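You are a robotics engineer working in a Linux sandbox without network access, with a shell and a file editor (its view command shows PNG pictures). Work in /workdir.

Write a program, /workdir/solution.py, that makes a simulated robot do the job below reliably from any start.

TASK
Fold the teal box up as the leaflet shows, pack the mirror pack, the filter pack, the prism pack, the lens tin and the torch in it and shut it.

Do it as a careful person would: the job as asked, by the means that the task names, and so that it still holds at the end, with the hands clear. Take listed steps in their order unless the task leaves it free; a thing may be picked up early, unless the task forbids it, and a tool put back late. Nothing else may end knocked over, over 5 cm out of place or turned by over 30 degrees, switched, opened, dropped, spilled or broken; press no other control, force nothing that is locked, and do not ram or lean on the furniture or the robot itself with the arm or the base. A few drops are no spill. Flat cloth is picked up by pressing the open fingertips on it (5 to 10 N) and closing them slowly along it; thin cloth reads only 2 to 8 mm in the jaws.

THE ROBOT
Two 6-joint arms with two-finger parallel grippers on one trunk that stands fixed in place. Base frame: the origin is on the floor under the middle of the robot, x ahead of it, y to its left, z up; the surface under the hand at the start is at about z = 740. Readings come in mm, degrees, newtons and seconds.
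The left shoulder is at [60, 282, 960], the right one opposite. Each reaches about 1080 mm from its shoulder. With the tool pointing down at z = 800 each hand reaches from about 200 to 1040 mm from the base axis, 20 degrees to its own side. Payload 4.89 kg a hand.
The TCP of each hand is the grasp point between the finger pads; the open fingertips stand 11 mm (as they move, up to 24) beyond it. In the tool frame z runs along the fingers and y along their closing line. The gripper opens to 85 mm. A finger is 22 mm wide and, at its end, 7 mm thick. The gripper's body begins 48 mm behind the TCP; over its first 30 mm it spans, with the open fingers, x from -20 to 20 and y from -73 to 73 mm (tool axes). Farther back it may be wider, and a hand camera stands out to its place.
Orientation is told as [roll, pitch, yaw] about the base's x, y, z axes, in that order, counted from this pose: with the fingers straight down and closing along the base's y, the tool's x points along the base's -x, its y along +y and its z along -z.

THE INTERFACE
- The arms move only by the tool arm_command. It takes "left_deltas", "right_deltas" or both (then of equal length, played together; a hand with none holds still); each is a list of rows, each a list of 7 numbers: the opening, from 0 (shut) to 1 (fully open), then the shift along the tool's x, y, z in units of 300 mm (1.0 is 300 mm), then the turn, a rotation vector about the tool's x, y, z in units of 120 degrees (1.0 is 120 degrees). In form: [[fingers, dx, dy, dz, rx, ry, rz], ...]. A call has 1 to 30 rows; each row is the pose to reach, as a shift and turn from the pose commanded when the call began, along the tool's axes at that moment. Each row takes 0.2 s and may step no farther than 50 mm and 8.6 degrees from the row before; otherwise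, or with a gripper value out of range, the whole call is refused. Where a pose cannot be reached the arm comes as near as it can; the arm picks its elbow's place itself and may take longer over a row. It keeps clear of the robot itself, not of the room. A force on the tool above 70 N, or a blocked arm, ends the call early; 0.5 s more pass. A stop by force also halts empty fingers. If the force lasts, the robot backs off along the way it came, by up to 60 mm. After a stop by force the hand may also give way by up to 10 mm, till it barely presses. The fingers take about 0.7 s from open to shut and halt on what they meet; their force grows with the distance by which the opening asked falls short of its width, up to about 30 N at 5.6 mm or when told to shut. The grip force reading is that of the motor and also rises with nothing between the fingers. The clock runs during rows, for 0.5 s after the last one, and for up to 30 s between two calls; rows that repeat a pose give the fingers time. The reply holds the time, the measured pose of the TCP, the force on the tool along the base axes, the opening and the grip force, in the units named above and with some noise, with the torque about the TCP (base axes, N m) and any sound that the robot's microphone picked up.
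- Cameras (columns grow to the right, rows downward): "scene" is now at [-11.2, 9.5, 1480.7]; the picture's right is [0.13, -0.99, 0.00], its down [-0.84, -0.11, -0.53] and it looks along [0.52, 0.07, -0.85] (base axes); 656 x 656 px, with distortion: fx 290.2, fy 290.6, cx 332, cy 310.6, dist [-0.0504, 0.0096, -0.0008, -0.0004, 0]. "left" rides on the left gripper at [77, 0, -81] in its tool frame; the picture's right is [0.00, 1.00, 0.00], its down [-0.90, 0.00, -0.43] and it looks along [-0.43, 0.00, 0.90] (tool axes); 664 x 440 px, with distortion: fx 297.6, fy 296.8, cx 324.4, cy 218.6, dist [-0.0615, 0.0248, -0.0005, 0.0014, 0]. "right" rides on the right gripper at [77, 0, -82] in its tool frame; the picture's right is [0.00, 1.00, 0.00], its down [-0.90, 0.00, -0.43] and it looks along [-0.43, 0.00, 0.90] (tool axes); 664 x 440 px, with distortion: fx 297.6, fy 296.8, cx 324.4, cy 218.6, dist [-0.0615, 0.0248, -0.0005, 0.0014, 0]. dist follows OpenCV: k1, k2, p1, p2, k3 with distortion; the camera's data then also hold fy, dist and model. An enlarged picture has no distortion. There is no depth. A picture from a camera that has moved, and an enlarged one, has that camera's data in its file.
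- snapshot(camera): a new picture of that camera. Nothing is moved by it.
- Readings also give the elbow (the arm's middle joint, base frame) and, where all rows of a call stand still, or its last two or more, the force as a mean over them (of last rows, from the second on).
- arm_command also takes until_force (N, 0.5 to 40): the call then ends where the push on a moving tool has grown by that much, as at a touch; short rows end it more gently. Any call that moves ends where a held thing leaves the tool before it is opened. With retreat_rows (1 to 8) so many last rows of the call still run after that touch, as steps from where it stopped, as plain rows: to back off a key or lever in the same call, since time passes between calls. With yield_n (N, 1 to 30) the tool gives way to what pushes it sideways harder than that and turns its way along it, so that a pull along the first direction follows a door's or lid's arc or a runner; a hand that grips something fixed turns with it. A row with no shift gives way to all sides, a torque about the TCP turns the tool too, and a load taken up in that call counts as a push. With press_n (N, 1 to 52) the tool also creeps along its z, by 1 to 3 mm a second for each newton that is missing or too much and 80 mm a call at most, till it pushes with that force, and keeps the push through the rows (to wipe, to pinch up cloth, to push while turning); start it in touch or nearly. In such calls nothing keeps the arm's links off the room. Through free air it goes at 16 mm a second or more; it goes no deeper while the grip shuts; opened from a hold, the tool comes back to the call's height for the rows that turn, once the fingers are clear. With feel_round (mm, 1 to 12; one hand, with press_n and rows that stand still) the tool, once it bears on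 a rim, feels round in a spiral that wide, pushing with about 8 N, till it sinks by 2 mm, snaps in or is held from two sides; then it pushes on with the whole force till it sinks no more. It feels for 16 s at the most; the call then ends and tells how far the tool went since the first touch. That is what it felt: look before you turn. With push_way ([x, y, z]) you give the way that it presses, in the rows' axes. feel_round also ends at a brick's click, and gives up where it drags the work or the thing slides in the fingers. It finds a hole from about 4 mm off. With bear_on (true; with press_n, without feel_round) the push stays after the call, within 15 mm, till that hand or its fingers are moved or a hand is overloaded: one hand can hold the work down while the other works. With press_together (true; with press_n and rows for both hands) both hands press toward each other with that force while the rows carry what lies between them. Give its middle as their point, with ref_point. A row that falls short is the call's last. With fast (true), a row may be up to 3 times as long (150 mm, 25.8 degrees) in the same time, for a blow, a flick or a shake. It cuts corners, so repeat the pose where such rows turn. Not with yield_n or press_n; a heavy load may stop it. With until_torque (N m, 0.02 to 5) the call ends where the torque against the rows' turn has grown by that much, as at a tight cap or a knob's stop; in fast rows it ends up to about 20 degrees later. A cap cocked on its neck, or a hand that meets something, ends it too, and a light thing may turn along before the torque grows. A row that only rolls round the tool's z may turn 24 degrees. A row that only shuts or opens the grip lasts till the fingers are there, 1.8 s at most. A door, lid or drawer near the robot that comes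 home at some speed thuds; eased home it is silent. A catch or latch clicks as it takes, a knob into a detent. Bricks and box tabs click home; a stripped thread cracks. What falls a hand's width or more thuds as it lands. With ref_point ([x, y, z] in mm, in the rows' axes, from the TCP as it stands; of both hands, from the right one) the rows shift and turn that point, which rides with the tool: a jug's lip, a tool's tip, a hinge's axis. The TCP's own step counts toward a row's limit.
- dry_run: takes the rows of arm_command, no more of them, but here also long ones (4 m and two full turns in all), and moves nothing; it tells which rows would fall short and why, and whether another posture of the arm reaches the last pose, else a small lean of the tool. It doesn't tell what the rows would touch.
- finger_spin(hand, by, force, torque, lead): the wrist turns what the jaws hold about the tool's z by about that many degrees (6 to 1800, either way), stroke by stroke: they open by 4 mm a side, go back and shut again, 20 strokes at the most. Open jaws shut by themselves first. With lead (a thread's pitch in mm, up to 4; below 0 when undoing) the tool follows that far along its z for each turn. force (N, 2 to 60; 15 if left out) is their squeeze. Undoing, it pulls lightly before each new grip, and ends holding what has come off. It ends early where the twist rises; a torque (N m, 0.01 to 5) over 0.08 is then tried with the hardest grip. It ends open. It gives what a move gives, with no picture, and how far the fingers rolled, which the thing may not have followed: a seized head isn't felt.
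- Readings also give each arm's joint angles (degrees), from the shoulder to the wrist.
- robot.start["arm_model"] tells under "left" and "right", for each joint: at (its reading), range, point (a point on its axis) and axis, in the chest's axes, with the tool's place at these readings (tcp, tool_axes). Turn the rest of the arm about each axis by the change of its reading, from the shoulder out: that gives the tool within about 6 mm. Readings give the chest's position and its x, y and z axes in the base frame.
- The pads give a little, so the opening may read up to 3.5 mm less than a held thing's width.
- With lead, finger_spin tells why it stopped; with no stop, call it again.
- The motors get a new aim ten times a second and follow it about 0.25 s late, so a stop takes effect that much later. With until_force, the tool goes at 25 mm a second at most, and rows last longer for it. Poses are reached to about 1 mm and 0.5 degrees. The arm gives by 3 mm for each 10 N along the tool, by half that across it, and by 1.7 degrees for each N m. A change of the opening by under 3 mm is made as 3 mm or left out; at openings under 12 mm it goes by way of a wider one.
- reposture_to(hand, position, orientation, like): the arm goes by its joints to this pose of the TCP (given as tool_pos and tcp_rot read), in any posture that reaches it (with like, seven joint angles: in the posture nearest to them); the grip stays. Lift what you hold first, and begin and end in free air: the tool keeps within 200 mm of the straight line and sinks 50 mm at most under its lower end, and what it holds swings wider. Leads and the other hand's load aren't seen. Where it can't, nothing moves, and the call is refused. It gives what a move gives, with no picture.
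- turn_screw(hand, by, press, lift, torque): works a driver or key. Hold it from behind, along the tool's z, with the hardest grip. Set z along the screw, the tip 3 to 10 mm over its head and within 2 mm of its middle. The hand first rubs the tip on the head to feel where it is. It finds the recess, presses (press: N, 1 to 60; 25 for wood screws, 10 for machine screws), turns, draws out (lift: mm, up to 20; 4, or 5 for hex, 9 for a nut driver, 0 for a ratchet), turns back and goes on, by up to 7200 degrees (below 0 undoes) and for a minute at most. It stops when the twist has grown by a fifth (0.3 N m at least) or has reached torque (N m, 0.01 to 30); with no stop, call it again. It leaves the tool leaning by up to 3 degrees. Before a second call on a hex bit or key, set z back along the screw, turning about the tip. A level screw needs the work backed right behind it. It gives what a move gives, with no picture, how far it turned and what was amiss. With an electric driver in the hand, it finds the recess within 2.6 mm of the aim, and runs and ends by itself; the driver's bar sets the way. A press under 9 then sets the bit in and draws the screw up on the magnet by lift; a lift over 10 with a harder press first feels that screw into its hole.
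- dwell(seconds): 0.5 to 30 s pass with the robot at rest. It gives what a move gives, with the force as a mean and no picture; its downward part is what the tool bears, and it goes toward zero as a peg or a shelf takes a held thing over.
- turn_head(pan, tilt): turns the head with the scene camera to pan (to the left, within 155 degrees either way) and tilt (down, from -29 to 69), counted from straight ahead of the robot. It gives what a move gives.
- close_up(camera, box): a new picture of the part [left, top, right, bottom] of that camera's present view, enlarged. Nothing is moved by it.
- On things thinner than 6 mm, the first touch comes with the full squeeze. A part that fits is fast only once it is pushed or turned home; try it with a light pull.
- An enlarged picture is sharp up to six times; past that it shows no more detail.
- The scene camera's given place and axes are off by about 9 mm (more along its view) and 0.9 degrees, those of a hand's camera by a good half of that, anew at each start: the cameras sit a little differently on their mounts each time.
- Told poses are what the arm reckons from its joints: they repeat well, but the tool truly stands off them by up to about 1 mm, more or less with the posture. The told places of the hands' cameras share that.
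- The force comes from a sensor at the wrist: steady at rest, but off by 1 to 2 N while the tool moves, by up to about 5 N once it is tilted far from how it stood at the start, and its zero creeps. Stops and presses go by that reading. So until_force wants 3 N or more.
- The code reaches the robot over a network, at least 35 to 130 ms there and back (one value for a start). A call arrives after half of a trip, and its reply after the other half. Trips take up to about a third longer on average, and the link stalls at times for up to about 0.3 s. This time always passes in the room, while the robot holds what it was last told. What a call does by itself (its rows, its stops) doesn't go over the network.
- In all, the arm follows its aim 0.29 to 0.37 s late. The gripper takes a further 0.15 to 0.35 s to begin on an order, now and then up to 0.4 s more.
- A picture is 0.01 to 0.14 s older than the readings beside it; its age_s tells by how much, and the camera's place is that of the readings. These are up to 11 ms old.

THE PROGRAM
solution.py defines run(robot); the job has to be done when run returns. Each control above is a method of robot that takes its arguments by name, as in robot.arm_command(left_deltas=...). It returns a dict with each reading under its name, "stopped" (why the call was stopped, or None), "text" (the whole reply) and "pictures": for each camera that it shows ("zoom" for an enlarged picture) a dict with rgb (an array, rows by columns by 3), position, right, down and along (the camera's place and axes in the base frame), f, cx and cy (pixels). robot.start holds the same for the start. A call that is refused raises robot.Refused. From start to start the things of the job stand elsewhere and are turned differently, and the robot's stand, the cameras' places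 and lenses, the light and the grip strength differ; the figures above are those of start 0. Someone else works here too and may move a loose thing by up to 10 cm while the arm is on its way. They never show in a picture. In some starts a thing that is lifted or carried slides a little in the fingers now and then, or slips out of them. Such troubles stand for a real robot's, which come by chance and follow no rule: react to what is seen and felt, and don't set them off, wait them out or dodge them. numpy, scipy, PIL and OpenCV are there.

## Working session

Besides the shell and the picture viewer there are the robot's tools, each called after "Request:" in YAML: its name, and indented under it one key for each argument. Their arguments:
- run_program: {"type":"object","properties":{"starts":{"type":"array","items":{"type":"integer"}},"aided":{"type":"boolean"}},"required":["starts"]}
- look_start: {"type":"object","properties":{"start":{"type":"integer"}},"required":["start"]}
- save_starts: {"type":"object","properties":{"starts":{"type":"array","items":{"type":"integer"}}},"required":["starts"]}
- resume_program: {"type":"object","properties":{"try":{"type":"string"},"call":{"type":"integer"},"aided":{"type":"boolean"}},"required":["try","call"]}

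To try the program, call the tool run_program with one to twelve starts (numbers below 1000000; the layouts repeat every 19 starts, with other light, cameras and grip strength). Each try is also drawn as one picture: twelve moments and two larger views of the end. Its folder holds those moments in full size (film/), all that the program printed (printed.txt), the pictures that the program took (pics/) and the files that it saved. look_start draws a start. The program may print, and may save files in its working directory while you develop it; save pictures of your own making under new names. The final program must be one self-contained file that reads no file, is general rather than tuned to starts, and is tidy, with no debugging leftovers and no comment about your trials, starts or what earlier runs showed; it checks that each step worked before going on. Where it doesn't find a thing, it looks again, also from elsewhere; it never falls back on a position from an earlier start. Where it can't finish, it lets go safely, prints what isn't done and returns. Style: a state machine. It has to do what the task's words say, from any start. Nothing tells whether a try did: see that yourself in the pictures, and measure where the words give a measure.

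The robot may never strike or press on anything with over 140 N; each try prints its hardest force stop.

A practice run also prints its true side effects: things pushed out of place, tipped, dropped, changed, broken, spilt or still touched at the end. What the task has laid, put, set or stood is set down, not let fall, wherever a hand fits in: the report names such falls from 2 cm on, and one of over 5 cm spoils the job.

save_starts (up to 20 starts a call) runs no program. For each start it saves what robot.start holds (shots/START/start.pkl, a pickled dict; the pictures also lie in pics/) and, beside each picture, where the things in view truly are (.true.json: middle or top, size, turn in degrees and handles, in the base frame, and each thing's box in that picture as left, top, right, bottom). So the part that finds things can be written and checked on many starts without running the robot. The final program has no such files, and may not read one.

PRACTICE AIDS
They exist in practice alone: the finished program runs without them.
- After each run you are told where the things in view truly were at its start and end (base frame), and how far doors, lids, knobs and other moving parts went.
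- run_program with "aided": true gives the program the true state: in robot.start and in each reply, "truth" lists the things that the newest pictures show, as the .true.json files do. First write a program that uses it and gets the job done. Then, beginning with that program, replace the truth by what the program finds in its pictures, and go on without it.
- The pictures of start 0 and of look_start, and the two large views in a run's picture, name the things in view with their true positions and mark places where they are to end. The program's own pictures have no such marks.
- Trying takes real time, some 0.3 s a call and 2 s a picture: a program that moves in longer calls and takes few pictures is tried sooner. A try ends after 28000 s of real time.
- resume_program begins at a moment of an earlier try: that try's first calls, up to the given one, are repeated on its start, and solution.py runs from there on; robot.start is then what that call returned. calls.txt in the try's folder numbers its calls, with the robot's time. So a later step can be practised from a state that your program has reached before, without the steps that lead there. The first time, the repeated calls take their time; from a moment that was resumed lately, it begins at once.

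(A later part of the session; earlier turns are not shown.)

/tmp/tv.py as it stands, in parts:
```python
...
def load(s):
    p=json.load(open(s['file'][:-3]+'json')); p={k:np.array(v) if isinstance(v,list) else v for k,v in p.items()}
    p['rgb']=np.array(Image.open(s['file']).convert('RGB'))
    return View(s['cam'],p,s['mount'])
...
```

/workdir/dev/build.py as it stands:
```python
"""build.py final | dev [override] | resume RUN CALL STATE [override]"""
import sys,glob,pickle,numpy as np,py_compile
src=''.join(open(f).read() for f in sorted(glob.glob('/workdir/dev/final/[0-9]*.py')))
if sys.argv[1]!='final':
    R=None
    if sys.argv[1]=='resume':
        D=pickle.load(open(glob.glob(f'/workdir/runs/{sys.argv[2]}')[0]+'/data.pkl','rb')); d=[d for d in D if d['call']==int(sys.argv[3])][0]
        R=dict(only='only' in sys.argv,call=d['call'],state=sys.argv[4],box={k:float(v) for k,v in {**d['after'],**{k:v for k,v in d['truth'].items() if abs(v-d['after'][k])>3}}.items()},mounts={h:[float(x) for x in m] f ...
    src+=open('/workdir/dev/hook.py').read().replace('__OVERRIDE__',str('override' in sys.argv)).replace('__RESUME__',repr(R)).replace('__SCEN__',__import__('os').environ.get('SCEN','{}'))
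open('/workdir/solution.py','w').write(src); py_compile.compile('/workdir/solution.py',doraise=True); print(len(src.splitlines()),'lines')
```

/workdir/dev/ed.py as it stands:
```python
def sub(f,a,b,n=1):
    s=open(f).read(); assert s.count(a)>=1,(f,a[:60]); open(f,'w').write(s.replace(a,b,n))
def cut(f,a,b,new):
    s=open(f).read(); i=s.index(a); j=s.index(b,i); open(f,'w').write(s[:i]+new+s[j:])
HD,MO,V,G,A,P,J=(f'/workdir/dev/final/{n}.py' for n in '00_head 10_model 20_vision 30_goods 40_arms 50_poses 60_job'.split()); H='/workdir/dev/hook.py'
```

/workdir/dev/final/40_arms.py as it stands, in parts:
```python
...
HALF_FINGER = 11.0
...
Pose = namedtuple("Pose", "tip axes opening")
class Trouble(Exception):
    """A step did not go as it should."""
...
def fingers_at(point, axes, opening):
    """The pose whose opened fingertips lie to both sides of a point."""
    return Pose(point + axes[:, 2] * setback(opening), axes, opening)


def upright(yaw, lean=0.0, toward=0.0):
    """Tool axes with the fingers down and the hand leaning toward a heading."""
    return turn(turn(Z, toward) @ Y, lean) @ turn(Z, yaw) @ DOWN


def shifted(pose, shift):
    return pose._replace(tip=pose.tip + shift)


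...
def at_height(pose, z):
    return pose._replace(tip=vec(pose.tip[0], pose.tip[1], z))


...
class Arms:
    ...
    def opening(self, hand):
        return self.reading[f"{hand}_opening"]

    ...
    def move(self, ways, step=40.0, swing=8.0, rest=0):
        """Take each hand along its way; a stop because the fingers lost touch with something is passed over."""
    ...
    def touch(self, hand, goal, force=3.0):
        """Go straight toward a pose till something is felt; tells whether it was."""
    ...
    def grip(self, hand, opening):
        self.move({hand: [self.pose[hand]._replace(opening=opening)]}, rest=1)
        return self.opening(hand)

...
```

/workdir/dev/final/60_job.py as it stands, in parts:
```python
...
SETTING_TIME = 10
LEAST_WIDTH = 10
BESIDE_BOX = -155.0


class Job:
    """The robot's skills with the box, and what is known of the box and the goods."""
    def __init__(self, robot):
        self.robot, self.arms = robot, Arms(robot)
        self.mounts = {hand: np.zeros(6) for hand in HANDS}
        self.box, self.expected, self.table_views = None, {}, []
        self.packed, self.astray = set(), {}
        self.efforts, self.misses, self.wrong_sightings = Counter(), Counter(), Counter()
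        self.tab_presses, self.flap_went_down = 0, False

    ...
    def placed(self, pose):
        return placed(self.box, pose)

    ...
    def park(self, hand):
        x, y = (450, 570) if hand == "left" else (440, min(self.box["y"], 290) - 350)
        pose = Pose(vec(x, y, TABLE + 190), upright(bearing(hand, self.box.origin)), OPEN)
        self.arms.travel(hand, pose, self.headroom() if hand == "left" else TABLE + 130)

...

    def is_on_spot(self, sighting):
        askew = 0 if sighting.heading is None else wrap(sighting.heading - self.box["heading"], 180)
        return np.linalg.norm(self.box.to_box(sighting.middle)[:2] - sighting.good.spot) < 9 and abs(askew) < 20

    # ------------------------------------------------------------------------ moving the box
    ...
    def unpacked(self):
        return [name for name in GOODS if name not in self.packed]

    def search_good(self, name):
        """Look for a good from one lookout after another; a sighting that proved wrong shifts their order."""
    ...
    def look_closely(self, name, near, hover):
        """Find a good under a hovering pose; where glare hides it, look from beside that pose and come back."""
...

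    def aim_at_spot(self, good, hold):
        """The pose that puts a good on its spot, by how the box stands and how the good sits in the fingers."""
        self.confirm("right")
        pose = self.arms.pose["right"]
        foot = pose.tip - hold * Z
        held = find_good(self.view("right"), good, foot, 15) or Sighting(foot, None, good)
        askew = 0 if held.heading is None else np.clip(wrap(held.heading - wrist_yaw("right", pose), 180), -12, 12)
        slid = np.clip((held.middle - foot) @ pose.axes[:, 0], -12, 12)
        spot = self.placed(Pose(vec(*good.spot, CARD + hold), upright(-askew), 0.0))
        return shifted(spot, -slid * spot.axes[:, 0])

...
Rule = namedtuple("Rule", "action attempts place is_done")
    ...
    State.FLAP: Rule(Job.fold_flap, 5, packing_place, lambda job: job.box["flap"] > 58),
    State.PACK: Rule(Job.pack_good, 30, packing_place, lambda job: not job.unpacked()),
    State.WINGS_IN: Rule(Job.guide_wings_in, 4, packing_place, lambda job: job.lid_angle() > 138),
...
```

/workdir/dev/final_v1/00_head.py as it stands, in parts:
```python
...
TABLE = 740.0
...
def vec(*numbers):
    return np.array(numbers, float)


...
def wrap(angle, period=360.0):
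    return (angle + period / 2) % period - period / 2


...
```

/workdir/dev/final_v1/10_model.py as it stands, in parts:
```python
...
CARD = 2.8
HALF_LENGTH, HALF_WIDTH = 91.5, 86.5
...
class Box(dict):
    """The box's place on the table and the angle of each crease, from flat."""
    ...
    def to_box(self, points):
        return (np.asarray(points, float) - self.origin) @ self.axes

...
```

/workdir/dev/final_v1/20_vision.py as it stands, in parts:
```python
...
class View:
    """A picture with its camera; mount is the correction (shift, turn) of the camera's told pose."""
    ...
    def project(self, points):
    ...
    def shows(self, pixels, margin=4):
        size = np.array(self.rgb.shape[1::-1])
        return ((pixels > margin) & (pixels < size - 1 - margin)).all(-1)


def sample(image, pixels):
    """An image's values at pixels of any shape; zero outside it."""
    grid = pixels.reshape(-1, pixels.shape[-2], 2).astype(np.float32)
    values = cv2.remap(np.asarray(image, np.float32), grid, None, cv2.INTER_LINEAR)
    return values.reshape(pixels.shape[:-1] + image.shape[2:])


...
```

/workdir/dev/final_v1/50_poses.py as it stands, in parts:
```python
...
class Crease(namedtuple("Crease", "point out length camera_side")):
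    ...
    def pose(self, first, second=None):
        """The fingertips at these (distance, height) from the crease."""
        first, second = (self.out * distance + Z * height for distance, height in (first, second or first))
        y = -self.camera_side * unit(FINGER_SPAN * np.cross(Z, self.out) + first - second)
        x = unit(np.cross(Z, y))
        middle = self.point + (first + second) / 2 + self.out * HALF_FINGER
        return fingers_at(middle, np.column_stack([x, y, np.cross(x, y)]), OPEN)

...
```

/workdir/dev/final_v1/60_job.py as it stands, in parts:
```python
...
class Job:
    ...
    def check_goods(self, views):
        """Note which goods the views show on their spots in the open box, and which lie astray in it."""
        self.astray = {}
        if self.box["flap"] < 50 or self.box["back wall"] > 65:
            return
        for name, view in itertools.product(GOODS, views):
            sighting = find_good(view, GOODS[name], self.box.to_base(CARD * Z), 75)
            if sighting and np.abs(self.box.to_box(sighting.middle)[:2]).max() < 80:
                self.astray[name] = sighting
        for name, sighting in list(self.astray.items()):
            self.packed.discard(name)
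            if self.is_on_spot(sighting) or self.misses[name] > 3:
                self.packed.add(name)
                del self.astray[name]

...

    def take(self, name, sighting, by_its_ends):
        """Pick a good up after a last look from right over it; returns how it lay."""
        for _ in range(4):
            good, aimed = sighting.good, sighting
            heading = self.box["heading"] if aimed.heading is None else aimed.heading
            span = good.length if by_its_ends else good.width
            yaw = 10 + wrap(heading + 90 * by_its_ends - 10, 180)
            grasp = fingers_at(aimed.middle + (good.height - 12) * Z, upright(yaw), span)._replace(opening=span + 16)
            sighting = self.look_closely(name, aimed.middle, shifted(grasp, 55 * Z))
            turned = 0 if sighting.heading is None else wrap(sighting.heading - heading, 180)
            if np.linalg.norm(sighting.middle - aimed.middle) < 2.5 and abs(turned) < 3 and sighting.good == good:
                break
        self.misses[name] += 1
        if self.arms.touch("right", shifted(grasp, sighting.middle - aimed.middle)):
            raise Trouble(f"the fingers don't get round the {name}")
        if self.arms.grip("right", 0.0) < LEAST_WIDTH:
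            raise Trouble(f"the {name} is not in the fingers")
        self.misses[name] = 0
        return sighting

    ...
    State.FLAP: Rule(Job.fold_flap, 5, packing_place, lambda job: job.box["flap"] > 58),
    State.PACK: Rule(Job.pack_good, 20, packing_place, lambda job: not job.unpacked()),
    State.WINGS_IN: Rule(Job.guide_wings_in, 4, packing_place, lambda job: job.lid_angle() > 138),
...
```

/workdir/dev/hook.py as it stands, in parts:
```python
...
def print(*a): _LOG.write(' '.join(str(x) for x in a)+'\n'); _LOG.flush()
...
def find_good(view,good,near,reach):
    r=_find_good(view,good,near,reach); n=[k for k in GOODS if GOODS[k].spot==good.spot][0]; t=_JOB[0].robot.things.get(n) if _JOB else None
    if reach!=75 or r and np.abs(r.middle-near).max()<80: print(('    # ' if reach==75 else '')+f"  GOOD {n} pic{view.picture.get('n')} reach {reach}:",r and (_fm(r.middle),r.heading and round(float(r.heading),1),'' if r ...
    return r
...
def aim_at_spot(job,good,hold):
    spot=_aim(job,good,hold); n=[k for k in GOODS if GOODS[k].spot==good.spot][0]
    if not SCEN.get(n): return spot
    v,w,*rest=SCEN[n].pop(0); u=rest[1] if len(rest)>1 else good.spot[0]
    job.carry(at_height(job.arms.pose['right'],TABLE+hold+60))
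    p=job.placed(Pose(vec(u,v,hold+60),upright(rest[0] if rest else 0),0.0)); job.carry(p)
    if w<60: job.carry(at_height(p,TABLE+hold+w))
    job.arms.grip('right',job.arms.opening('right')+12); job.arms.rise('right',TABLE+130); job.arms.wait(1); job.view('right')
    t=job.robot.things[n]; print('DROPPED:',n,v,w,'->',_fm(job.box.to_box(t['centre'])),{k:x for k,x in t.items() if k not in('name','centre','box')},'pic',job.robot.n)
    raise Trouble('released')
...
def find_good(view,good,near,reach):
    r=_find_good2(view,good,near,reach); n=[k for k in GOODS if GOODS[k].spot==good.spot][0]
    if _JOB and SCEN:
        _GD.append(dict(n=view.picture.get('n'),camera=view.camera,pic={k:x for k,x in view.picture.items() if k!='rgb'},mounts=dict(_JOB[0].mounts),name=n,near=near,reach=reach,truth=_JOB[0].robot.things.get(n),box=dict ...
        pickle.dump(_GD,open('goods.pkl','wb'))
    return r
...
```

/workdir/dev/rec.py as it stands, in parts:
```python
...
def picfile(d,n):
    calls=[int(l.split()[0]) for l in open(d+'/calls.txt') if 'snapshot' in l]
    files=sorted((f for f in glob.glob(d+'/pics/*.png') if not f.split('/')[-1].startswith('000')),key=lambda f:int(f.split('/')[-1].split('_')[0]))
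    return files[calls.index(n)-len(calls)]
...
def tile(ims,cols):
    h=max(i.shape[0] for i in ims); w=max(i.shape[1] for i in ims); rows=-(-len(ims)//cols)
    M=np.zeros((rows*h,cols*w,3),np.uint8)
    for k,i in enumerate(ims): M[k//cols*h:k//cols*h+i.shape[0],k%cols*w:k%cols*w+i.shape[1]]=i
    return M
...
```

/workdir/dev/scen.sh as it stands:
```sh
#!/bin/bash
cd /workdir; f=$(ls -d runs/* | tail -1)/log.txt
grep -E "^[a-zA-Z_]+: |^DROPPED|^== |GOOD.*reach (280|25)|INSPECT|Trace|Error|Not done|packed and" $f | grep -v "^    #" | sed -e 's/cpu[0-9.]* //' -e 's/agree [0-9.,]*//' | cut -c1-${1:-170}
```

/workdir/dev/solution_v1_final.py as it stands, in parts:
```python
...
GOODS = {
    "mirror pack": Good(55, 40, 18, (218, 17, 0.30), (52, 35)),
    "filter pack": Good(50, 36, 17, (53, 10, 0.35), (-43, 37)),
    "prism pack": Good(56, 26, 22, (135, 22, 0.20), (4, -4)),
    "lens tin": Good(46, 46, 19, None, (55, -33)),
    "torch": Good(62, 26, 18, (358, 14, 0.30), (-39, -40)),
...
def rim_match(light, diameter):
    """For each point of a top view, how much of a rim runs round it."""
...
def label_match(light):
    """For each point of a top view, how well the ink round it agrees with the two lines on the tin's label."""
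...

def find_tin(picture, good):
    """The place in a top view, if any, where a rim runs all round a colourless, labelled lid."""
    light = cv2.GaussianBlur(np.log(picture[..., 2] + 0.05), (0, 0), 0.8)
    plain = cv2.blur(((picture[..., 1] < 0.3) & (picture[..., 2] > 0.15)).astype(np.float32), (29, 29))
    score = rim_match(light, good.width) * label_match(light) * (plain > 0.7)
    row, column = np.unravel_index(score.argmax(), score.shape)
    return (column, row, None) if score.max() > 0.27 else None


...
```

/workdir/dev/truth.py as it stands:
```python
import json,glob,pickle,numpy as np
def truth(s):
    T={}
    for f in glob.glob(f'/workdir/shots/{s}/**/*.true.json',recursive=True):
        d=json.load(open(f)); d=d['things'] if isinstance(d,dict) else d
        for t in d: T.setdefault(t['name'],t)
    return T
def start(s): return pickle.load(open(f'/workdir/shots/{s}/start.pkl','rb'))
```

View /tmp/m.png

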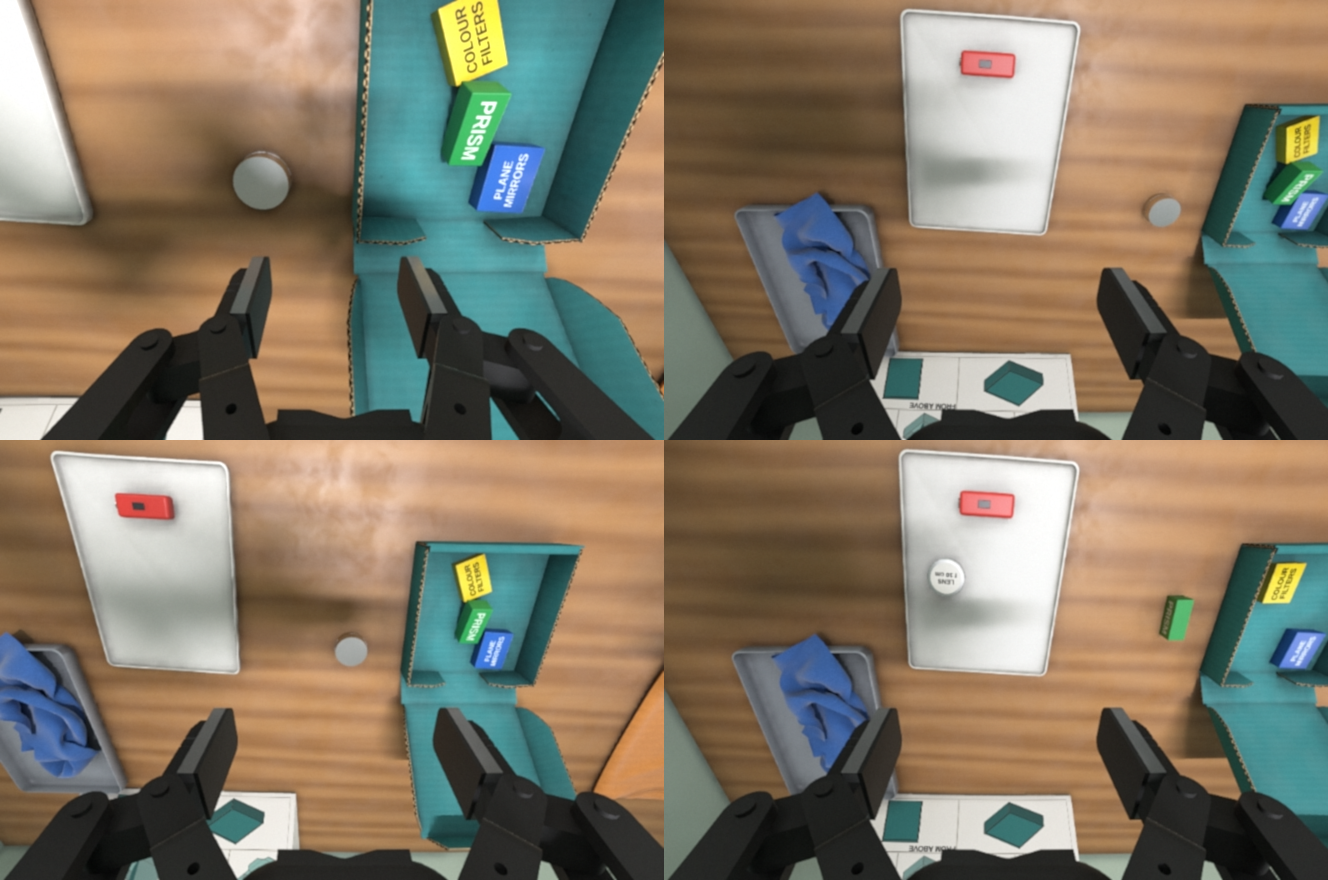

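```bash
cd /workdir && cp dev/final_v1/*.py dev/final/ && python3 - <<'E'
exec(open('dev/ed.py').read())
sub(J,'''        self.packed, self.astray = set(), {}
        self.misses, self.wrong_sightings = Counter(), Counter()
''','''        self.packed, self.unsettled, self.astray = set(), set(), {}
        self.efforts, self.misses, self.wrong_sightings = Counter(), Counter(), Counter()
''')
sub(J,'self.is_on_spot(sighting) or self.misses[name] > 3','self.is_stowed(name, sighting) or self.efforts[name] > 6')
sub(J,'''    def is_on_spot(self, sighting):
        askew = 0 if sighting.heading is None else wrap(sighting.heading - self.box["heading"], 180)
        return np.linalg.norm(self.box.to_box(sighting.middle)[:2] - sighting.good.spot) < 9 and abs(askew) < 20
''','''    def is_stowed(self, name, sighting):
        """Whether a good lies on its spot, and was set down there rather than lost from the fingers."""
        askew = 0 if sighting.heading is None else wrap(sighting.heading - self.box["heading"], 180)
        off = np.linalg.norm(self.box.to_box(sighting.middle)[:2] - sighting.good.spot)
        return off < 9 and abs(askew) < 20 and name not in self.unsettled
''')
cut(J,'    def take(self, name, sighting, by_its_ends):','    def aim_at_spot(','''    def grasp(self, sighting, by_its_ends):
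        good = sighting.good
        heading = self.box["heading"] if sighting.heading is None else sighting.heading
        span = good.length if by_its_ends else good.width
        axes = upright(10 + wrap(heading + 90 * by_its_ends - 10, 180))
        return fingers_at(sighting.middle + (good.height - 12) * Z, axes, span)._replace(opening=span + 16)

    def room(self, grasp):
        """How far the open fingers, which widen upward, stay clear of the box's walls."""
        corners = np.array([(x * HALF_FINGER, y * (grasp.opening / 2 + 14), 0) for x in (-1, 0, 1) for y in (-1, 0, 1)])
        beyond = np.abs(self.box.to_box(grasp.tip + corners @ grasp.axes.T)[:, :2]).max(1) - HALF_WIDTH
        return (beyond * np.sign(beyond[4])).min() - CARD / 2

    def needs_ends(self, name, sighting):
        """Whether to take a good by its ends: where a wall is in the way of its sides, or they were just missed."""
        sides, ends = (self.room(self.grasp(sighting, by_its_ends)) for by_its_ends in (False, True))
        return ends > sides if min(sides, ends) < 0 else self.misses[name] % 2 == 1

    def take(self, name, sighting):
        """Pick a good up after a last look from right over it; returns how it lay and if it is held by its ends."""
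        for _ in range(4):
            aimed, by_its_ends = sighting, self.needs_ends(name, sighting)
            grasp = self.grasp(aimed, by_its_ends)
            sighting = self.look_closely(name, aimed.middle, shifted(grasp, 55 * Z))
            turned = 0 if aimed.heading is None else wrap(sighting.heading - aimed.heading, 180)
            if np.linalg.norm(sighting.middle - aimed.middle) < 2.5 and abs(turned) < 3 and sighting.good == aimed.good:
                break
        grasp = shifted(grasp, sighting.middle - aimed.middle)
        if self.room(grasp) < -12:
            raise Trouble(f"the walls leave no room to take the {name}")
        self.misses[name] += 1
        self.arms.touch("right", grasp)
        if self.arms.pose["right"].tip[2] > grasp.tip[2] + 4:
            raise Trouble(f"the fingers don't get round the {name}")
        if self.arms.grip("right", 0.0) < LEAST_WIDTH:
            raise Trouble(f"the {name} is not in the fingers")
        self.misses[name] = 0
        self.unsettled.add(name)
        return sighting, by_its_ends

    def check_hold(self):
        if self.arms.opening("right") < LEAST_WIDTH:
            raise Trouble("a good has slipped out of the fingers")

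    def carry(self, *poses):
        self.arms.move({"right": list(poses)}, step=25, swing=6, rest=1)
        self.check_hold()

    def set_down(self, name, pose):
        """Lower a good till it stands, and open the fingers."""
        self.arms.touch("right", shifted(pose, -7 * Z))
        self.check_hold()
        self.arms.grip("right", self.arms.opening("right") + 7)
        self.unsettled.discard(name)

    def pack_good(self):
        """Carry the next good low over the table, lift it over the middle of the wall and set it down on its spot.

        One that has to be taken by its ends is first laid on the free table.
        """
        name = self.unpacked()[0]
        self.park("left")
        sighting = self.astray.get(name) or self.search_good(name)
        if self.is_stowed(name, sighting):
            self.packed.add(name)
            return
        self.efforts[name] += 1
        (foot, _, good), by_its_ends = self.take(name, sighting)
        grasp = self.arms.pose["right"]
        hold = grasp.tip[2] - foot[2]
        low, high = hold + 35, hold + 60
        from_outside = self.box.to_box(foot)[1] < -HALF_WIDTH

        def over(v, height):
            return self.placed(Pose(vec(CROSSING, v, height), upright(90 * by_its_ends), 0.0))

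        self.carry(at_height(grasp, TABLE + (low if from_outside else high)))
        if by_its_ends:
            self.carry(over(BESIDE_BOX, low if from_outside else high))
            self.set_down(name, over(BESIDE_BOX, hold))
            return
        if from_outside:
            self.carry(over(BESIDE_BOX, low))
        spot = self.aim_at_spot(good, hold)
        self.carry(*([over(BESIDE_BOX, high), over(-45, high)] if from_outside else []), at_height(spot, TABLE + high))
        self.set_down(name, spot)

''')
sub(J,'''LEAST_WIDTH = 10
''','''LEAST_WIDTH = 10
CROSSING, BESIDE_BOX = -10.0, -150.0
''')
sub(J,'Rule(Job.pack_good, 20,','Rule(Job.pack_good, 30,')
sub(H,'u=rest[1] if len(rest)>1 else good.spot[0]','u=rest[1] if len(rest)>1 else CROSSING')
E
cat dev/tinset.py | head -40; cat dev/vis.py | head -30
```

```text
# dataset of hand pictures with the tin's true place -> /tmp/tinset.pkl
import sys; sys.argv=['x']
exec(open('/workdir/dev/rec.py').read())
import re,os
out=[]
for d in sorted(glob.glob('/workdir/runs/04[3-9]_*')+glob.glob('/workdir/runs/05*_*')):
    if not os.path.exists(d+'/data.pkl'): continue
    D=pickle.load(open(d+'/data.pkl','rb'))
    if not D or not D[0]['things']: continue
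    calls=[int(l.split()[0]) for l in open(d+'/calls.txt') if 'snapshot' in l]
    files=sorted((f for f in glob.glob(d+'/pics/*.png') if not f.split('/')[-1].startswith('000')),key=lambda f:int(f.split('/')[-1].split('_')[0]))
    if len(calls)!=len(files): print('skip',d); continue
    direct={int(m[1]):(int(m[2]),eval(m[3])) for m in re.finditer(r'GOOD lens tin pic(\d+) reach (\d+):.*truth \((\[.*?\])',open(d+'/log.txt').read())}
    T=[(r['call'],r['things'].get('lens tin',{}).get('centre'),dict(r['after'])) for r in D if r['kind']!='confirm']
    for n,f in zip(calls,files):
        cam=f.split('_')[-1][:-4]
        if cam=='scene': continue
        a=[t for t in T if t[0]<=n]; b=[t for t in T if t[0]>=n]
        if n in direct: c=direct[n][1]
        elif a and b and a[-1][1]==b[0][1]: c=a[-1][1]
        elif not a: c=b[0][1]
        else: continue
        if c is None: continue
        out.append(dict(file=f,cam=cam,n=n,tin=c,mount=D[-1]['mounts'][cam],reach=direct.get(n,(0,))[0],box=(a or b)[-1][2]))
pickle.dump(out,open('/tmp/tinset.pkl','wb')); print(len(out))
import sys,glob,pickle,time,json
sys.path.insert(0,'/workdir/dev')
src=''.join(open(f).read() for f in sorted(glob.glob('/workdir/dev/final/[0-9]*.py')))
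exec(compile(src,'final','exec'))
from PIL import Image
from truth import *
np.set_printoptions(precision=2,suppress=True,linewidth=200)
def flat(x,y,h): return Box({'x':x,'y':y,'heading':h,**{n:0. for n in HINGES}})
def overlay(view,box,k=2,reach=2):
    im=cv2.resize(view.rgb.astype(np.uint8),None,fx=k,fy=k,interpolation=cv2.INTER_CUBIC)
    e=expected_edges(view,box); o,c=find_edges(view,e,reach)
    for p,q in zip(e.pixel,c): cv2.circle(im,tuple(int(round(x*16)) for x in (p+0.5)*k-0.5),24,(255,255,0) if q>0.5 else (255,0,0),-1,cv2.LINE_AA,4)
    return im
def rectify(view,box,u0,u1,v0,v1,k,w=2.8):
    U,Vv=np.meshgrid(np.arange(u0,u1,1/k),np.arange(v1,v0,-1/k))
    px=view.project(box.to_base(np.stack([U,Vv,U*0+w],-1)))
    return sample(view.rgb,px),view.shows(px)
```

```bash
cd /workdir && python3 - <<'E'
exec(open('dev/ed.py').read())
cut(G,'def find_tin(picture, good):','    light = cv2.GaussianBlur(np.log','''def disc_match(picture, diameter):
    """For each point of a top view, how well a grey disc on a coloured ground fits there."""
    grey = np.clip((0.35 - picture[..., 1]) / 0.15, 0, 1) * (picture[..., 2] > 0.2)
    ground = np.clip((picture[..., 1] - 0.2) / 0.15, 0, 1)
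    beyond = np.hypot(*np.mgrid[-32:33, -32:33]) - diameter / 2
    disc, ring = beyond < -1, (beyond > 2) & (beyond < 8)
    return cv2.filter2D(grey, -1, disc / disc.sum()) * cv2.filter2D(ground, -1, ring / ring.sum())


def find_tin(picture, good):
    """The place in a top view, if any, of a colourless, labelled lid with a rim all round, or of the bare underside."""
''')
sub(G,'''    score = rim_match(light, good.width) * label_match(light) * (plain > 0.7)
    row, column = np.unravel_index(score.argmax(), score.shape)
    return (column, row, None) if score.max() > 0.27 else None
''','''    lid = rim_match(light, good.width) * label_match(light) * (plain > 0.7)
    for score, least in ((lid, 0.27), (disc_match(picture, good.width), 0.7)):
        if score.max() > least:
            row, column = np.unravel_index(score.argmax(), score.shape)
            return column, row, None
    return None
''')
E
cat > dev/t_goods.py <<'E'
# replay find_good calls recorded in goods.pkl : t_goods.py RUNGLOB [name]
import sys; A=sys.argv[1:]; sys.argv=['x']
exec(open('/workdir/dev/rec.py').read())
for d in sorted(glob.glob(f'/workdir/runs/{A[0]}')):
    seen=set()
    for r in pickle.load(open(d+'/goods.pkl','rb')):
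        if len(A)>1 and A[1] not in r['name'] or not r['truth']: continue
        t=r['truth']; c=np.array(t['centre'],float)
        if np.abs(c[:2]-r['near'][:2]).max()>r['reach']+10 or len(A)>2 and not eval(A[2]): continue
        v=View(r['camera'],{**r['pic'],'rgb':np.array(Image.open(picfile(d,r['n'])).convert('RGB'))},r['mounts'][r['camera']])
        if not v.shows(v.project(c[None]),20)[0]: continue
        s=find_good(v,GOODS[r['name']],r['near'],r['reach']); x=''
        if 'tin' in r['name']:
            good=GOODS['lens tin']; steps=np.arange(-r['reach']-46,r['reach']+47.); near=r['near']
            grid=np.stack(np.broadcast_arrays(near[0]+steps,near[1]+steps[:,None],near[2]+19),-1)
            x='disc %.2f'%disc_match(cv2.cvtColor(sample(v.rgb,v.project(grid))/255,cv2.COLOR_RGB2HSV),46).max()
        print(d[-12:],r['n'],r['camera'][0],r['name'][:4],r['reach'],'tilt',t.get('tilt'),'at',Box(r['box']).to_box(c).round(),s and ((s.middle-c)[:2].round(1),s.good.height),x)
E
python3 dev/t_goods.py '066*' tin "t.get('tilt')" | head -12
```

```text
066_start148 764 r lens 15 tilt 1 at [  54. -135.   44.] (array([1.4, 0.7]), 19) disc 0.64
066_start148 782 r lens 280 tilt 180 at [  53. -163.    9.] (array([ 0., -3.]), 19) disc 1.00
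066_start148 784 r lens 280 tilt 180 at [  53. -163.    9.] (array([ 1., -3.]), 19) disc 0.99
066_start148 786 r lens 280 tilt 180 at [  53. -163.    9.] (array([-1., -1.]), 19) disc 1.00
066_start148 788 r lens 280 tilt 180 at [  53. -163.    9.] None disc 0.52
066_start148 792 r lens 280 tilt 180 at [  53. -163.    9.] (array([-2.,  1.]), 19) disc 0.98
066_start148 794 r lens 280 tilt 180 at [  53. -163.    9.] (array([-2., -1.]), 19) disc 0.99
066_start148 806 r lens 280 tilt 180 at [  53. -163.    9.] (array([ 0., -3.]), 19) disc 0.99
066_start148 808 r lens 280 tilt 180 at [  53. -163.    9.] (array([ 1., -3.]), 19) disc 0.99
066_start148 810 r lens 280 tilt 180 at [  53. -163.    9.] (array([-2.,  0.]), 19) disc 0.99
066_start148 812 r lens 280 tilt 180 at [  53. -163.    9.] None disc 0.52
066_start148 816 r lens 280 tilt 180 at [  53. -163.    9.] (array([-2.,  1.]), 19) disc 0.95
```

```bash
cd /workdir && cat > dev/t_disc.py <<'E'
import sys; sys.argv=['x']
exec(open('/workdir/dev/rec.py').read())
import os
res=[]
for d in sorted(glob.glob('/workdir/runs/06[45]_*')):
    fs=sorted(glob.glob(d+'/pics/*_right.png'),key=lambda f:int(os.path.basename(f).split('_')[0]))
    fs=[f for f in fs if int(os.path.basename(f).split('_')[0])>380][:40]
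    for f in fs:
        j=json.load(open(f[:-4]+'.json')); p={k:np.array(v) if isinstance(v,list) else v for k,v in j.items()}
        v=View('right',{**p,'rgb':np.array(Image.open(f).convert('RGB'))})
        reach=280 if v.position[2]>1080 else 60
        near=v.position+v.axes[:,2]*(v.position[2]-763)/-v.axes[2,2]
        steps=np.arange(-reach-46,reach+47.)
        grid=np.stack(np.broadcast_arrays(near[0]+steps,near[1]+steps[:,None],763.),-1)
        pic=cv2.cvtColor(sample(v.rgb,v.project(grid))/255,cv2.COLOR_RGB2HSV)
        s=disc_match(pic,46); r,c=np.unravel_index(s.argmax(),s.shape)
        res.append((s.max(),f[14:],grid[r,c,:2].round(),reach))
res.sort(key=lambda r:-r[0]); print(len(res))
out=[r for r in res if not (r[2][1]>130 and r[2][1]<300 and 470<r[2][0]<520)]
for r in out[:14]: print('%.2f'%r[0],*r[1:])
E
python3 dev/t_disc.py; SCEN='{"mirror pack": [(-90,60), (-84,60)], "filter pack": [(-88,60),(-70,60)], "prism pack":[(-99,60),(-77,60)], "lens tin":[(-108,60),(-90,60),(-80,60)], "torch":[(-92,60),(-78,60)]}' python3 dev/build.py resume 063_start148 344 PACK
```

```text
587
0.71 065_start219/pics/480_right.png [823.  62.] 280
0.69 065_start219/pics/452_right.png [822.  62.] 280
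0.69 065_start219/pics/424_right.png [822.  62.] 280
0.68 065_start219/pics/506_right.png [822.  62.] 280
0.67 064_start200/pics/445_right.png [511.  71.] 280
0.65 064_start202/pics/429_right.png [ 610. -435.] 280
0.65 065_start213/pics/525_right.png [ 606. -437.] 280
0.65 065_start213/pics/469_right.png [ 607. -437.] 280
0.65 064_start200/pics/449_right.png [509.  71.] 60
0.65 064_start202/pics/507_right.png [ 609. -436.] 280
0.65 064_start202/pics/399_right.png [ 609. -436.] 280
0.64 064_start202/pics/481_right.png [ 610. -436.] 280
0.64 064_start200/pics/447_right.png [509.  70.] 60
0.64 064_start202/pics/455_right.png [ 610. -436.] 280
1664 lines
```

Request:
resume_program:
  try: "runs/063_start148"
  call: 344
  aided: true

```text
start 148: the program ran to its end; ended at 1944 s after 649 calls; force stops 0; side effects: torch was let fall 4 cm into its place; picture: runs/067_start148/film.png
truly, at the start (base frame, mm): teal box middle [436.0, 217.0, 741.0], turned -85.0 degrees; mirror pack middle [479.0, -84.0, 753.0], turned -94.0 degrees; teal box inside top [438.0, 217.0, 743.0], turned -85.0 degrees; filter pack middle [473.0, -174.0, 752.0], turned -94.0 degrees; prism pack middle [394.0, -79.0, 755.0], turned -94.0 degrees; lens tin middle [388.0, -168.0, 753.0], turned -94.0 degrees; torch middle [306.0, -118.0, 753.0], turned -94.0 degrees; teal box left lid wing middle [657.0, 336.0, 741.0], turned to 0.0 degrees (shut 90.0, open 0.0); teal box left back ear middle [542.0, 336.0, 741.0], turned to 0.0 degrees (shut 90.0, open 0.0); teal box lid middle [662.0, 235.0, 741.0], turned to 0.0 degrees (shut 90.0, open 0.0); teal box back wall middle [552.0, 226.0, 741.0], turned to -0.0 degrees (shut 90.0, open 0.0); blue cloth middle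 [611.0, -359.0, 766.0], its own corners [[733.0, -355.0, 745.0], [625.0, -395.0, 745.0], [490.0, -385.0, 764.0], [623.0, -365.0, 792.0]], 20% lying open; kit box leaflet middle [889.0, -174.0, 873.0], turned -90.0 degrees; teal box lid flap middle [768.0, 244.0, 741.0], turned to 0.0 degrees (shut 90.0, open 0.0); teal box left side middle [428.0, 327.0, 741.0], turned to 0.0 degrees (shut 90.0, open 0.0); grey tray middle [635.0, -385.0, 752.0], turned 180.0 degrees
truly, at the end (base frame, mm): teal box middle [436.0, 295.0, 741.0], turned -91.0 degrees; teal box inside top [438.0, 295.0, 743.0], turned -91.0 degrees; lens tin middle [388.0, -168.0, 753.0], turned -94.0 degrees; cream goods tray middle [391.0, -123.0, 746.0], turned -94.0 degrees; teal box left lid wing middle [440.0, 377.0, 770.0], turned to 87.7 degrees (shut 90.0, open 0.0); teal box left side middle [437.0, 381.0, 766.0], turned to 89.4 degrees (shut 90.0, open 0.0); orange t-shirt middle [645.0, 705.0, 746.0], its own corners (two of the hem, then the upper outer ends) [[811.0, 829.0, 742.0], [479.0, 829.0, 742.0], [576.0, 726.0, 745.0], [714.0, 721.0, 745.0]], the middle of its top edge [645.0, 805.0, 746.0], 49% lying open; teal box lid middle [442.0, 294.0, 789.0], turned to 91.9 degrees (shut 90.0, open 0.0); teal box right side middle [434.0, 208.0, 766.0], turned to 89.4 degrees (shut 90.0, open 0.0); teal box right lid wing middle [438.0, 212.0, 770.0], turned to 87.7 degrees (shut 90.0, open 0.0); teal box wall top middle [347.0, 296.0, 789.0], turned to 91.7 degrees (shut 90.0, open 0.0); teal box lid flap middle [355.0, 296.0, 769.0], turned to 87.9 degrees (shut 90.0, open 0.0); teal box back wall middle [528.0, 293.0, 766.0], turned to 88.4 degrees (shut 90.0, open 0.0); teal box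 inner wall middle [351.0, 296.0, 766.0], turned to 87.4 degrees (shut 90.0, open 0.0); teal box front wall middle [344.0, 296.0, 766.0], turned to 89.4 degrees (shut 90.0, open 0.0); blue cloth middle [611.0, -359.0, 766.0], its own corners [[733.0, -355.0, 745.0], [625.0, -395.0, 745.0], [490.0, -385.0, 764.0], [623.0, -365.0, 792.0]], 20% lying open
truly, parts that move: teal box left lid wing turns from 90 (shut) to 0 (open) degrees: 0 at the start, 0 to 96.9 on the way, 87.7 at the end; teal box left back ear turns from 90 (shut) to 0 (open) degrees: 0 at the start, 0 to 90 on the way, 89.5 at the end; teal box lid turns from 90 (shut) to 0 (open) degrees: 0 at the start, 0 to 91.9 on the way, 91.9 at the end; teal box back wall turns from 90 (shut) to 0 (open) degrees: -0 at the start, -0 to 90.1 on the way, 88.4 at the end; teal box lid flap turns from 90 (shut) to 0 (open) degrees: 0 at the start, 0 to 104.4 on the way, 87.9 at the end; teal box left side turns from 90 (shut) to 0 (open) degrees: 0 at the start, 0 to 89.4 on the way, 89.4 at the end; teal box right lid wing turns from 90 (shut) to 0 (open) degrees: 69.9 at the start, 69.9 to 88.6 on the way, 87.7 at the end; teal box wall top turns from 90 (shut) to 0 (open) degrees: 91.8 at the start, 91.7 to 91.8 on the way, 91.7 at the end
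 The box is packed and shut.
```

```bash
cd /workdir && dev/scen.sh 150 | grep -vE "^== pack|GOOD.*\(|released" | sed -e "s/'size': \[[^]]*\], //" -e 's/x=.*heading=[^ ]* //' | head -70
```

```text
DROPPED: mirror pack -90 60 -> -9.8,-127.6,9.0 {'yaw': -180.0, 'tilt': 180, 'foot_top_z': [740.0, 758.0]} pic 363
  INSPECT #371 867s    
  INSPECT #392 907s    
DROPPED: mirror pack -84 60 -> -13.4,-45.5,12.0 {'yaw': -180.0, 'tilt': 0, 'foot_top_z': [743.0, 761.0]} pic 410
  INSPECT #418 946s    ['mirror pack']
  INSPECT #438 985s    
  INSPECT #462 1028s   ['mirr'] ['lens tin']
DROPPED: filter pack -88 60 -> -10.2,-124.6,8.0 {'yaw': 180.0, 'tilt': 180, 'foot_top_z': [740.0, 757.0]} pic 480
  INSPECT #488 1071s   ['mirr'] ['lens tin']
  INSPECT #509 1111s   ['mirr'] ['lens tin']
DROPPED: filter pack -70 60 -> -14.3,-31.6,11.0 {'yaw': -178.0, 'tilt': 0, 'foot_top_z': [743.0, 760.0]} pic 527
  INSPECT #535 1151s   ['mirr'] ['filter pack', 'lens tin']
  INSPECT #557 1189s   ['filt', 'mirr'] ['lens tin']
pack_good: the prism pack is not in the fingers
  INSPECT #576 1224s   ['filt', 'mirr'] ['lens tin']
  INSPECT #597 1266s   ['filt', 'mirr'] ['lens tin']
DROPPED: prism pack -99 60 -> -14.0,-103.5,13.0 {'yaw': 0.0, 'tilt': 90, 'foot_top_z': [740.0, 766.0]} pic 619
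  INSPECT #627 1309s   ['filt', 'mirr'] ['lens tin']
  INSPECT #655 1356s   ['filt', 'mirr'] ['lens tin']
DROPPED: prism pack -77 60 -> -15.4,-65.6,14.0 {'yaw': 0.0, 'tilt': 0, 'foot_top_z': [743.0, 765.0]} pic 679
  INSPECT #687 1401s   ['filt', 'mirr'] ['prism pack', 'lens tin']
  INSPECT #709 1442s   ['filt', 'mirr'] ['lens tin']
  INSPECT #737 1488s   ['filt', 'mirr', 'pris'] ['lens tin']
pack_good: a pose is out of reach
let_go: a pose is out of reach
  INSPECT #751 1514s   ['filt', 'mirr', 'pris'] ['lens tin']
pack_good: a pose is out of reach
let_go: a pose is out of reach
  INSPECT #765 1539s   ['filt', 'mirr', 'pris'] ['lens tin']
pack_good: a pose is out of reach
let_go: a pose is out of reach
  INSPECT #779 1565s   ['filt', 'mirr', 'pris'] ['lens tin']
pack_good: a pose is out of reach
let_go: a pose is out of reach
  INSPECT #793 1590s   ['filt', 'mirr', 'pris'] ['lens tin']
pack_good: a pose is out of reach
let_go: a pose is out of reach
  INSPECT #807 1616s   ['filt', 'mirr', 'pris'] ['lens tin']
pack_good: a pose is out of reach
let_go: a pose is out of reach
  INSPECT #821 1641s   ['filt', 'mirr', 'pris'] ['lens tin']
pack_good: a pose is out of reach
let_go: a pose is out of reach
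  INSPECT #835 1666s   ['filt', 'lens', 'mirr', 'pris'] 
DROPPED: torch -92 60 -> -9.7,-151.8,13.0 {'yaw': 180.0, 'tilt': 90, 'foot_top_z': [740.0, 766.0]} pic 853
  INSPECT #861 1710s   ['filt', 'lens', 'mirr', 'pris'] 
DROPPED: torch -78 60 -> -14.3,-66.8,12.0 {'yaw': 177.0, 'tilt': 180, 'foot_top_z': [743.0, 761.0]} pic 881
  INSPECT #889 1750s   ['filt', 'lens', 'mirr', 'pris'] ['torch']
  INSPECT #911 1791s   ['filt', 'lens', 'mirr', 'pris'] 
  INSPECT #935 1834s   ['filt', 'lens', 'mirr', 'pris', 'torc'] 
== guide_wings_in  #935 1834s
  INSPECT #958 1878s bw=88.6(-1.1) lid=70.2(+1.1) lw=88.0(+0.6) rw=88.0(+0.7)   ['filt', 'lens', 'mirr'
== tuck_flap  #958 1878s
  INSPECT #979 1913s bw=88.2(-0.6) lid=80.7(+0.2) flap=79.3(-14.6)  OFF flap ['filt', 'lens', 'mirr', '
== press_lid  #979 1913s
  INSPECT #991 1939s bw=87.4(-1.0) lid=90.8(-1.1) flap=88.0(+0.1)   ['filt', 'lens', 'mirr', 'pris', 't
== park ('left',) #991 1939s
== park ('right',) #992 1942s
The box is packed and shut.
```

```bash
cd /workdir && f=runs/067_start148/log.txt; grep -E "GOOD lens" $f | head -6 | cut -c1-160; grep -E "^    #(73[89]|74[0-3]) " $f | cut -c1-260; echo; grep -E "^    #(89[0-9]|90[0-2]|91[6-9]|92[0-6]) |GOOD torch pic(89|9)" $f | cut -c1-150; python3 - <<'E'
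exec(open('/workdir/dev/rec.py').read().split("if __name__")[0])
d='/workdir/runs/067_start148'
ims=[np.array(Image.open(picfile(d,n)).convert('RGB'))[:, :] for n in (460,462,933,935)]
Image.fromarray(tile(ims,2)).save('/tmp/m.png')
E
```

```text
    #   GOOD lens tin pic460 reach 75: ('489.8,329.5,742.8', None, '') truth ([388.0, -168.0, 753.0], -94.0)
    #   GOOD lens tin pic486 reach 75: ('490.6,330.5,742.8', None, '') truth ([388.0, -168.0, 753.0], -94.0)
    #   GOOD lens tin pic507 reach 75: ('490.4,329.5,742.8', None, '') truth ([388.0, -168.0, 753.0], -94.0)
    #   GOOD lens tin pic533 reach 75: ('490.5,330.4,742.8', None, '') truth ([388.0, -168.0, 753.0], -94.0)
    #   GOOD lens tin pic555 reach 75: ('490.6,329.6,742.8', None, '') truth ([388.0, -168.0, 753.0], -94.0)
    #   GOOD lens tin pic574 reach 75: ('490.6,329.5,742.8', None, '') truth ([388.0, -168.0, 753.0], -94.0)
    #738 1492s L 2.9,275.5,190.5 F 0.6,0.1,0.9 g85/0 |  @445,295
    #739 1495s R 44.5,35.3,61.8 F -1.5,-0.2,-0.5 g62/0 |  @445,295
    #741 1496s R 44.8,35.6,92.7 F -1.5,-0.5,-0.9 g62/0 |  @445,295
    #742 1498s R 44.1,94.8,91.8 F -1.5,-1.0,-0.7 g62/0 |  @445,295 !! right hand out of reach, approached as far as the arm can: row 2 (row 2: joint 3 at its end (1 is at the shoulder); short by 11.0 
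    #743 1499s L 3.0,274.9,235.5 F 1.1,0.2,0.1 g85/0 |  @445,295

    #890 1754s L 3.6,276.0,189.5 F 1.1,-0.2,1.0 g85/0 |  @445,295
    #891 1757s R -13.2,-67.8,57.6 F -1.8,-1.5,-0.3 g78/0 |  @445,295
  GOOD torch pic892 reach 25: None truth ([431.0, 228.0, 752.0], 177.0)
    #893 1758s R -13.5,-67.2,87.7 F -1.6,-0.8,-0.6 g78/0 |  @445,295
    #894 1760s R -14.4,2.4,87.8 F -1.8,-1.1,-0.2 g78/0 |  @445,295
  GOOD torch pic895 reach 25: ('431.0,227.8,742.8', 176.8, '') truth ([431.0, 228.0, 752.0], 177.0)
    #896 1761s R -13.5,-67.6,58.1 F -1.8,-0.7,-0.3 g78/0 |  @445,295
    #897 1765s R -13.4,-67.2,2.2 F -1.6,-1.0,0.1 g78/0 |  @445,295
    #898 1767s R -13.3,-67.3,2.6 F -1.4,-0.9,0.0 g62/36 |  @445,295
    #899 1768s R -14.2,-67.1,60.4 F -1.6,-0.9,-0.8 g62/37 |  @445,295
    #900 1770s R -10.2,-150.2,60.3 F -1.7,-0.9,-0.7 g62/36 |  @445,295
    #901 1774s R -9.4,-149.9,9.9 F -1.2,-1.1,-0.4 g62/37 |  @445,295 !! stopped in row 15 (right hand): the force on the tool changed by as much as wa
    #902 1775s R -9.3,-149.8,10.2 F -1.5,-0.9,-0.1 g69/0 |  @445,295
  GOOD torch pic915 reach 280: ('436.8,145.3,744.0', 179.0, '') truth ([435.0, 147.0, 750.0], 180.0)
    #916 1802s R -8.0,-149.4,60.8 F -1.6,-1.1,-0.3 g42/0 |  @445,295
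  GOOD torch pic917 reach 25: ('436.2,146.8,740.0', 179.1, '') truth ([435.0, 147.0, 750.0], 180.0)
    #918 1805s R -7.9,-148.4,6.1 F -1.4,-0.9,-0.1 g42/0 |  @445,295
    #919 1807s R -7.9,-148.4,6.3 F -1.4,-0.8,-0.1 g26/37 |  @445,295
    #920 1808s R -8.0,-148.5,41.7 F -1.4,-1.0,-0.9 g26/37 |  @445,295
    #921 1809s R -9.5,-149.9,41.3 F -1.4,-0.9,-0.6 g26/37 |  @445,295
  GOOD torch pic923 reach 15: ('433.4,145.1,775.0', 2.2, '') truth ([434.0, 145.0, 784.0], -180.0)
    #924 1812s R -37.6,-40.2,66.1 F -1.6,-0.5,-0.8 g26/36 |  @445,295
    #925 1816s R -37.5,-40.5,9.2 F -1.6,-0.6,0.2 g26/37 |  @445,295 !! stopped in row 17 (right hand): the force on the tool changed by as much as was
    #926 1817s R -37.6,-40.5,9.2 F -1.5,-0.6,-0.1 g33/0 |  @445,295
    #   GOOD torch pic933 reach 75: ('405.0,254.2,742.8', 176.2, '') truth ([406.0, 254.0, 752.0], 178.0)
    #   GOOD torch pic935 reach 75: ('406.5,254.5,742.8', 177.4, '') truth ([406.0, 254.0, 752.0], 178.0)
```

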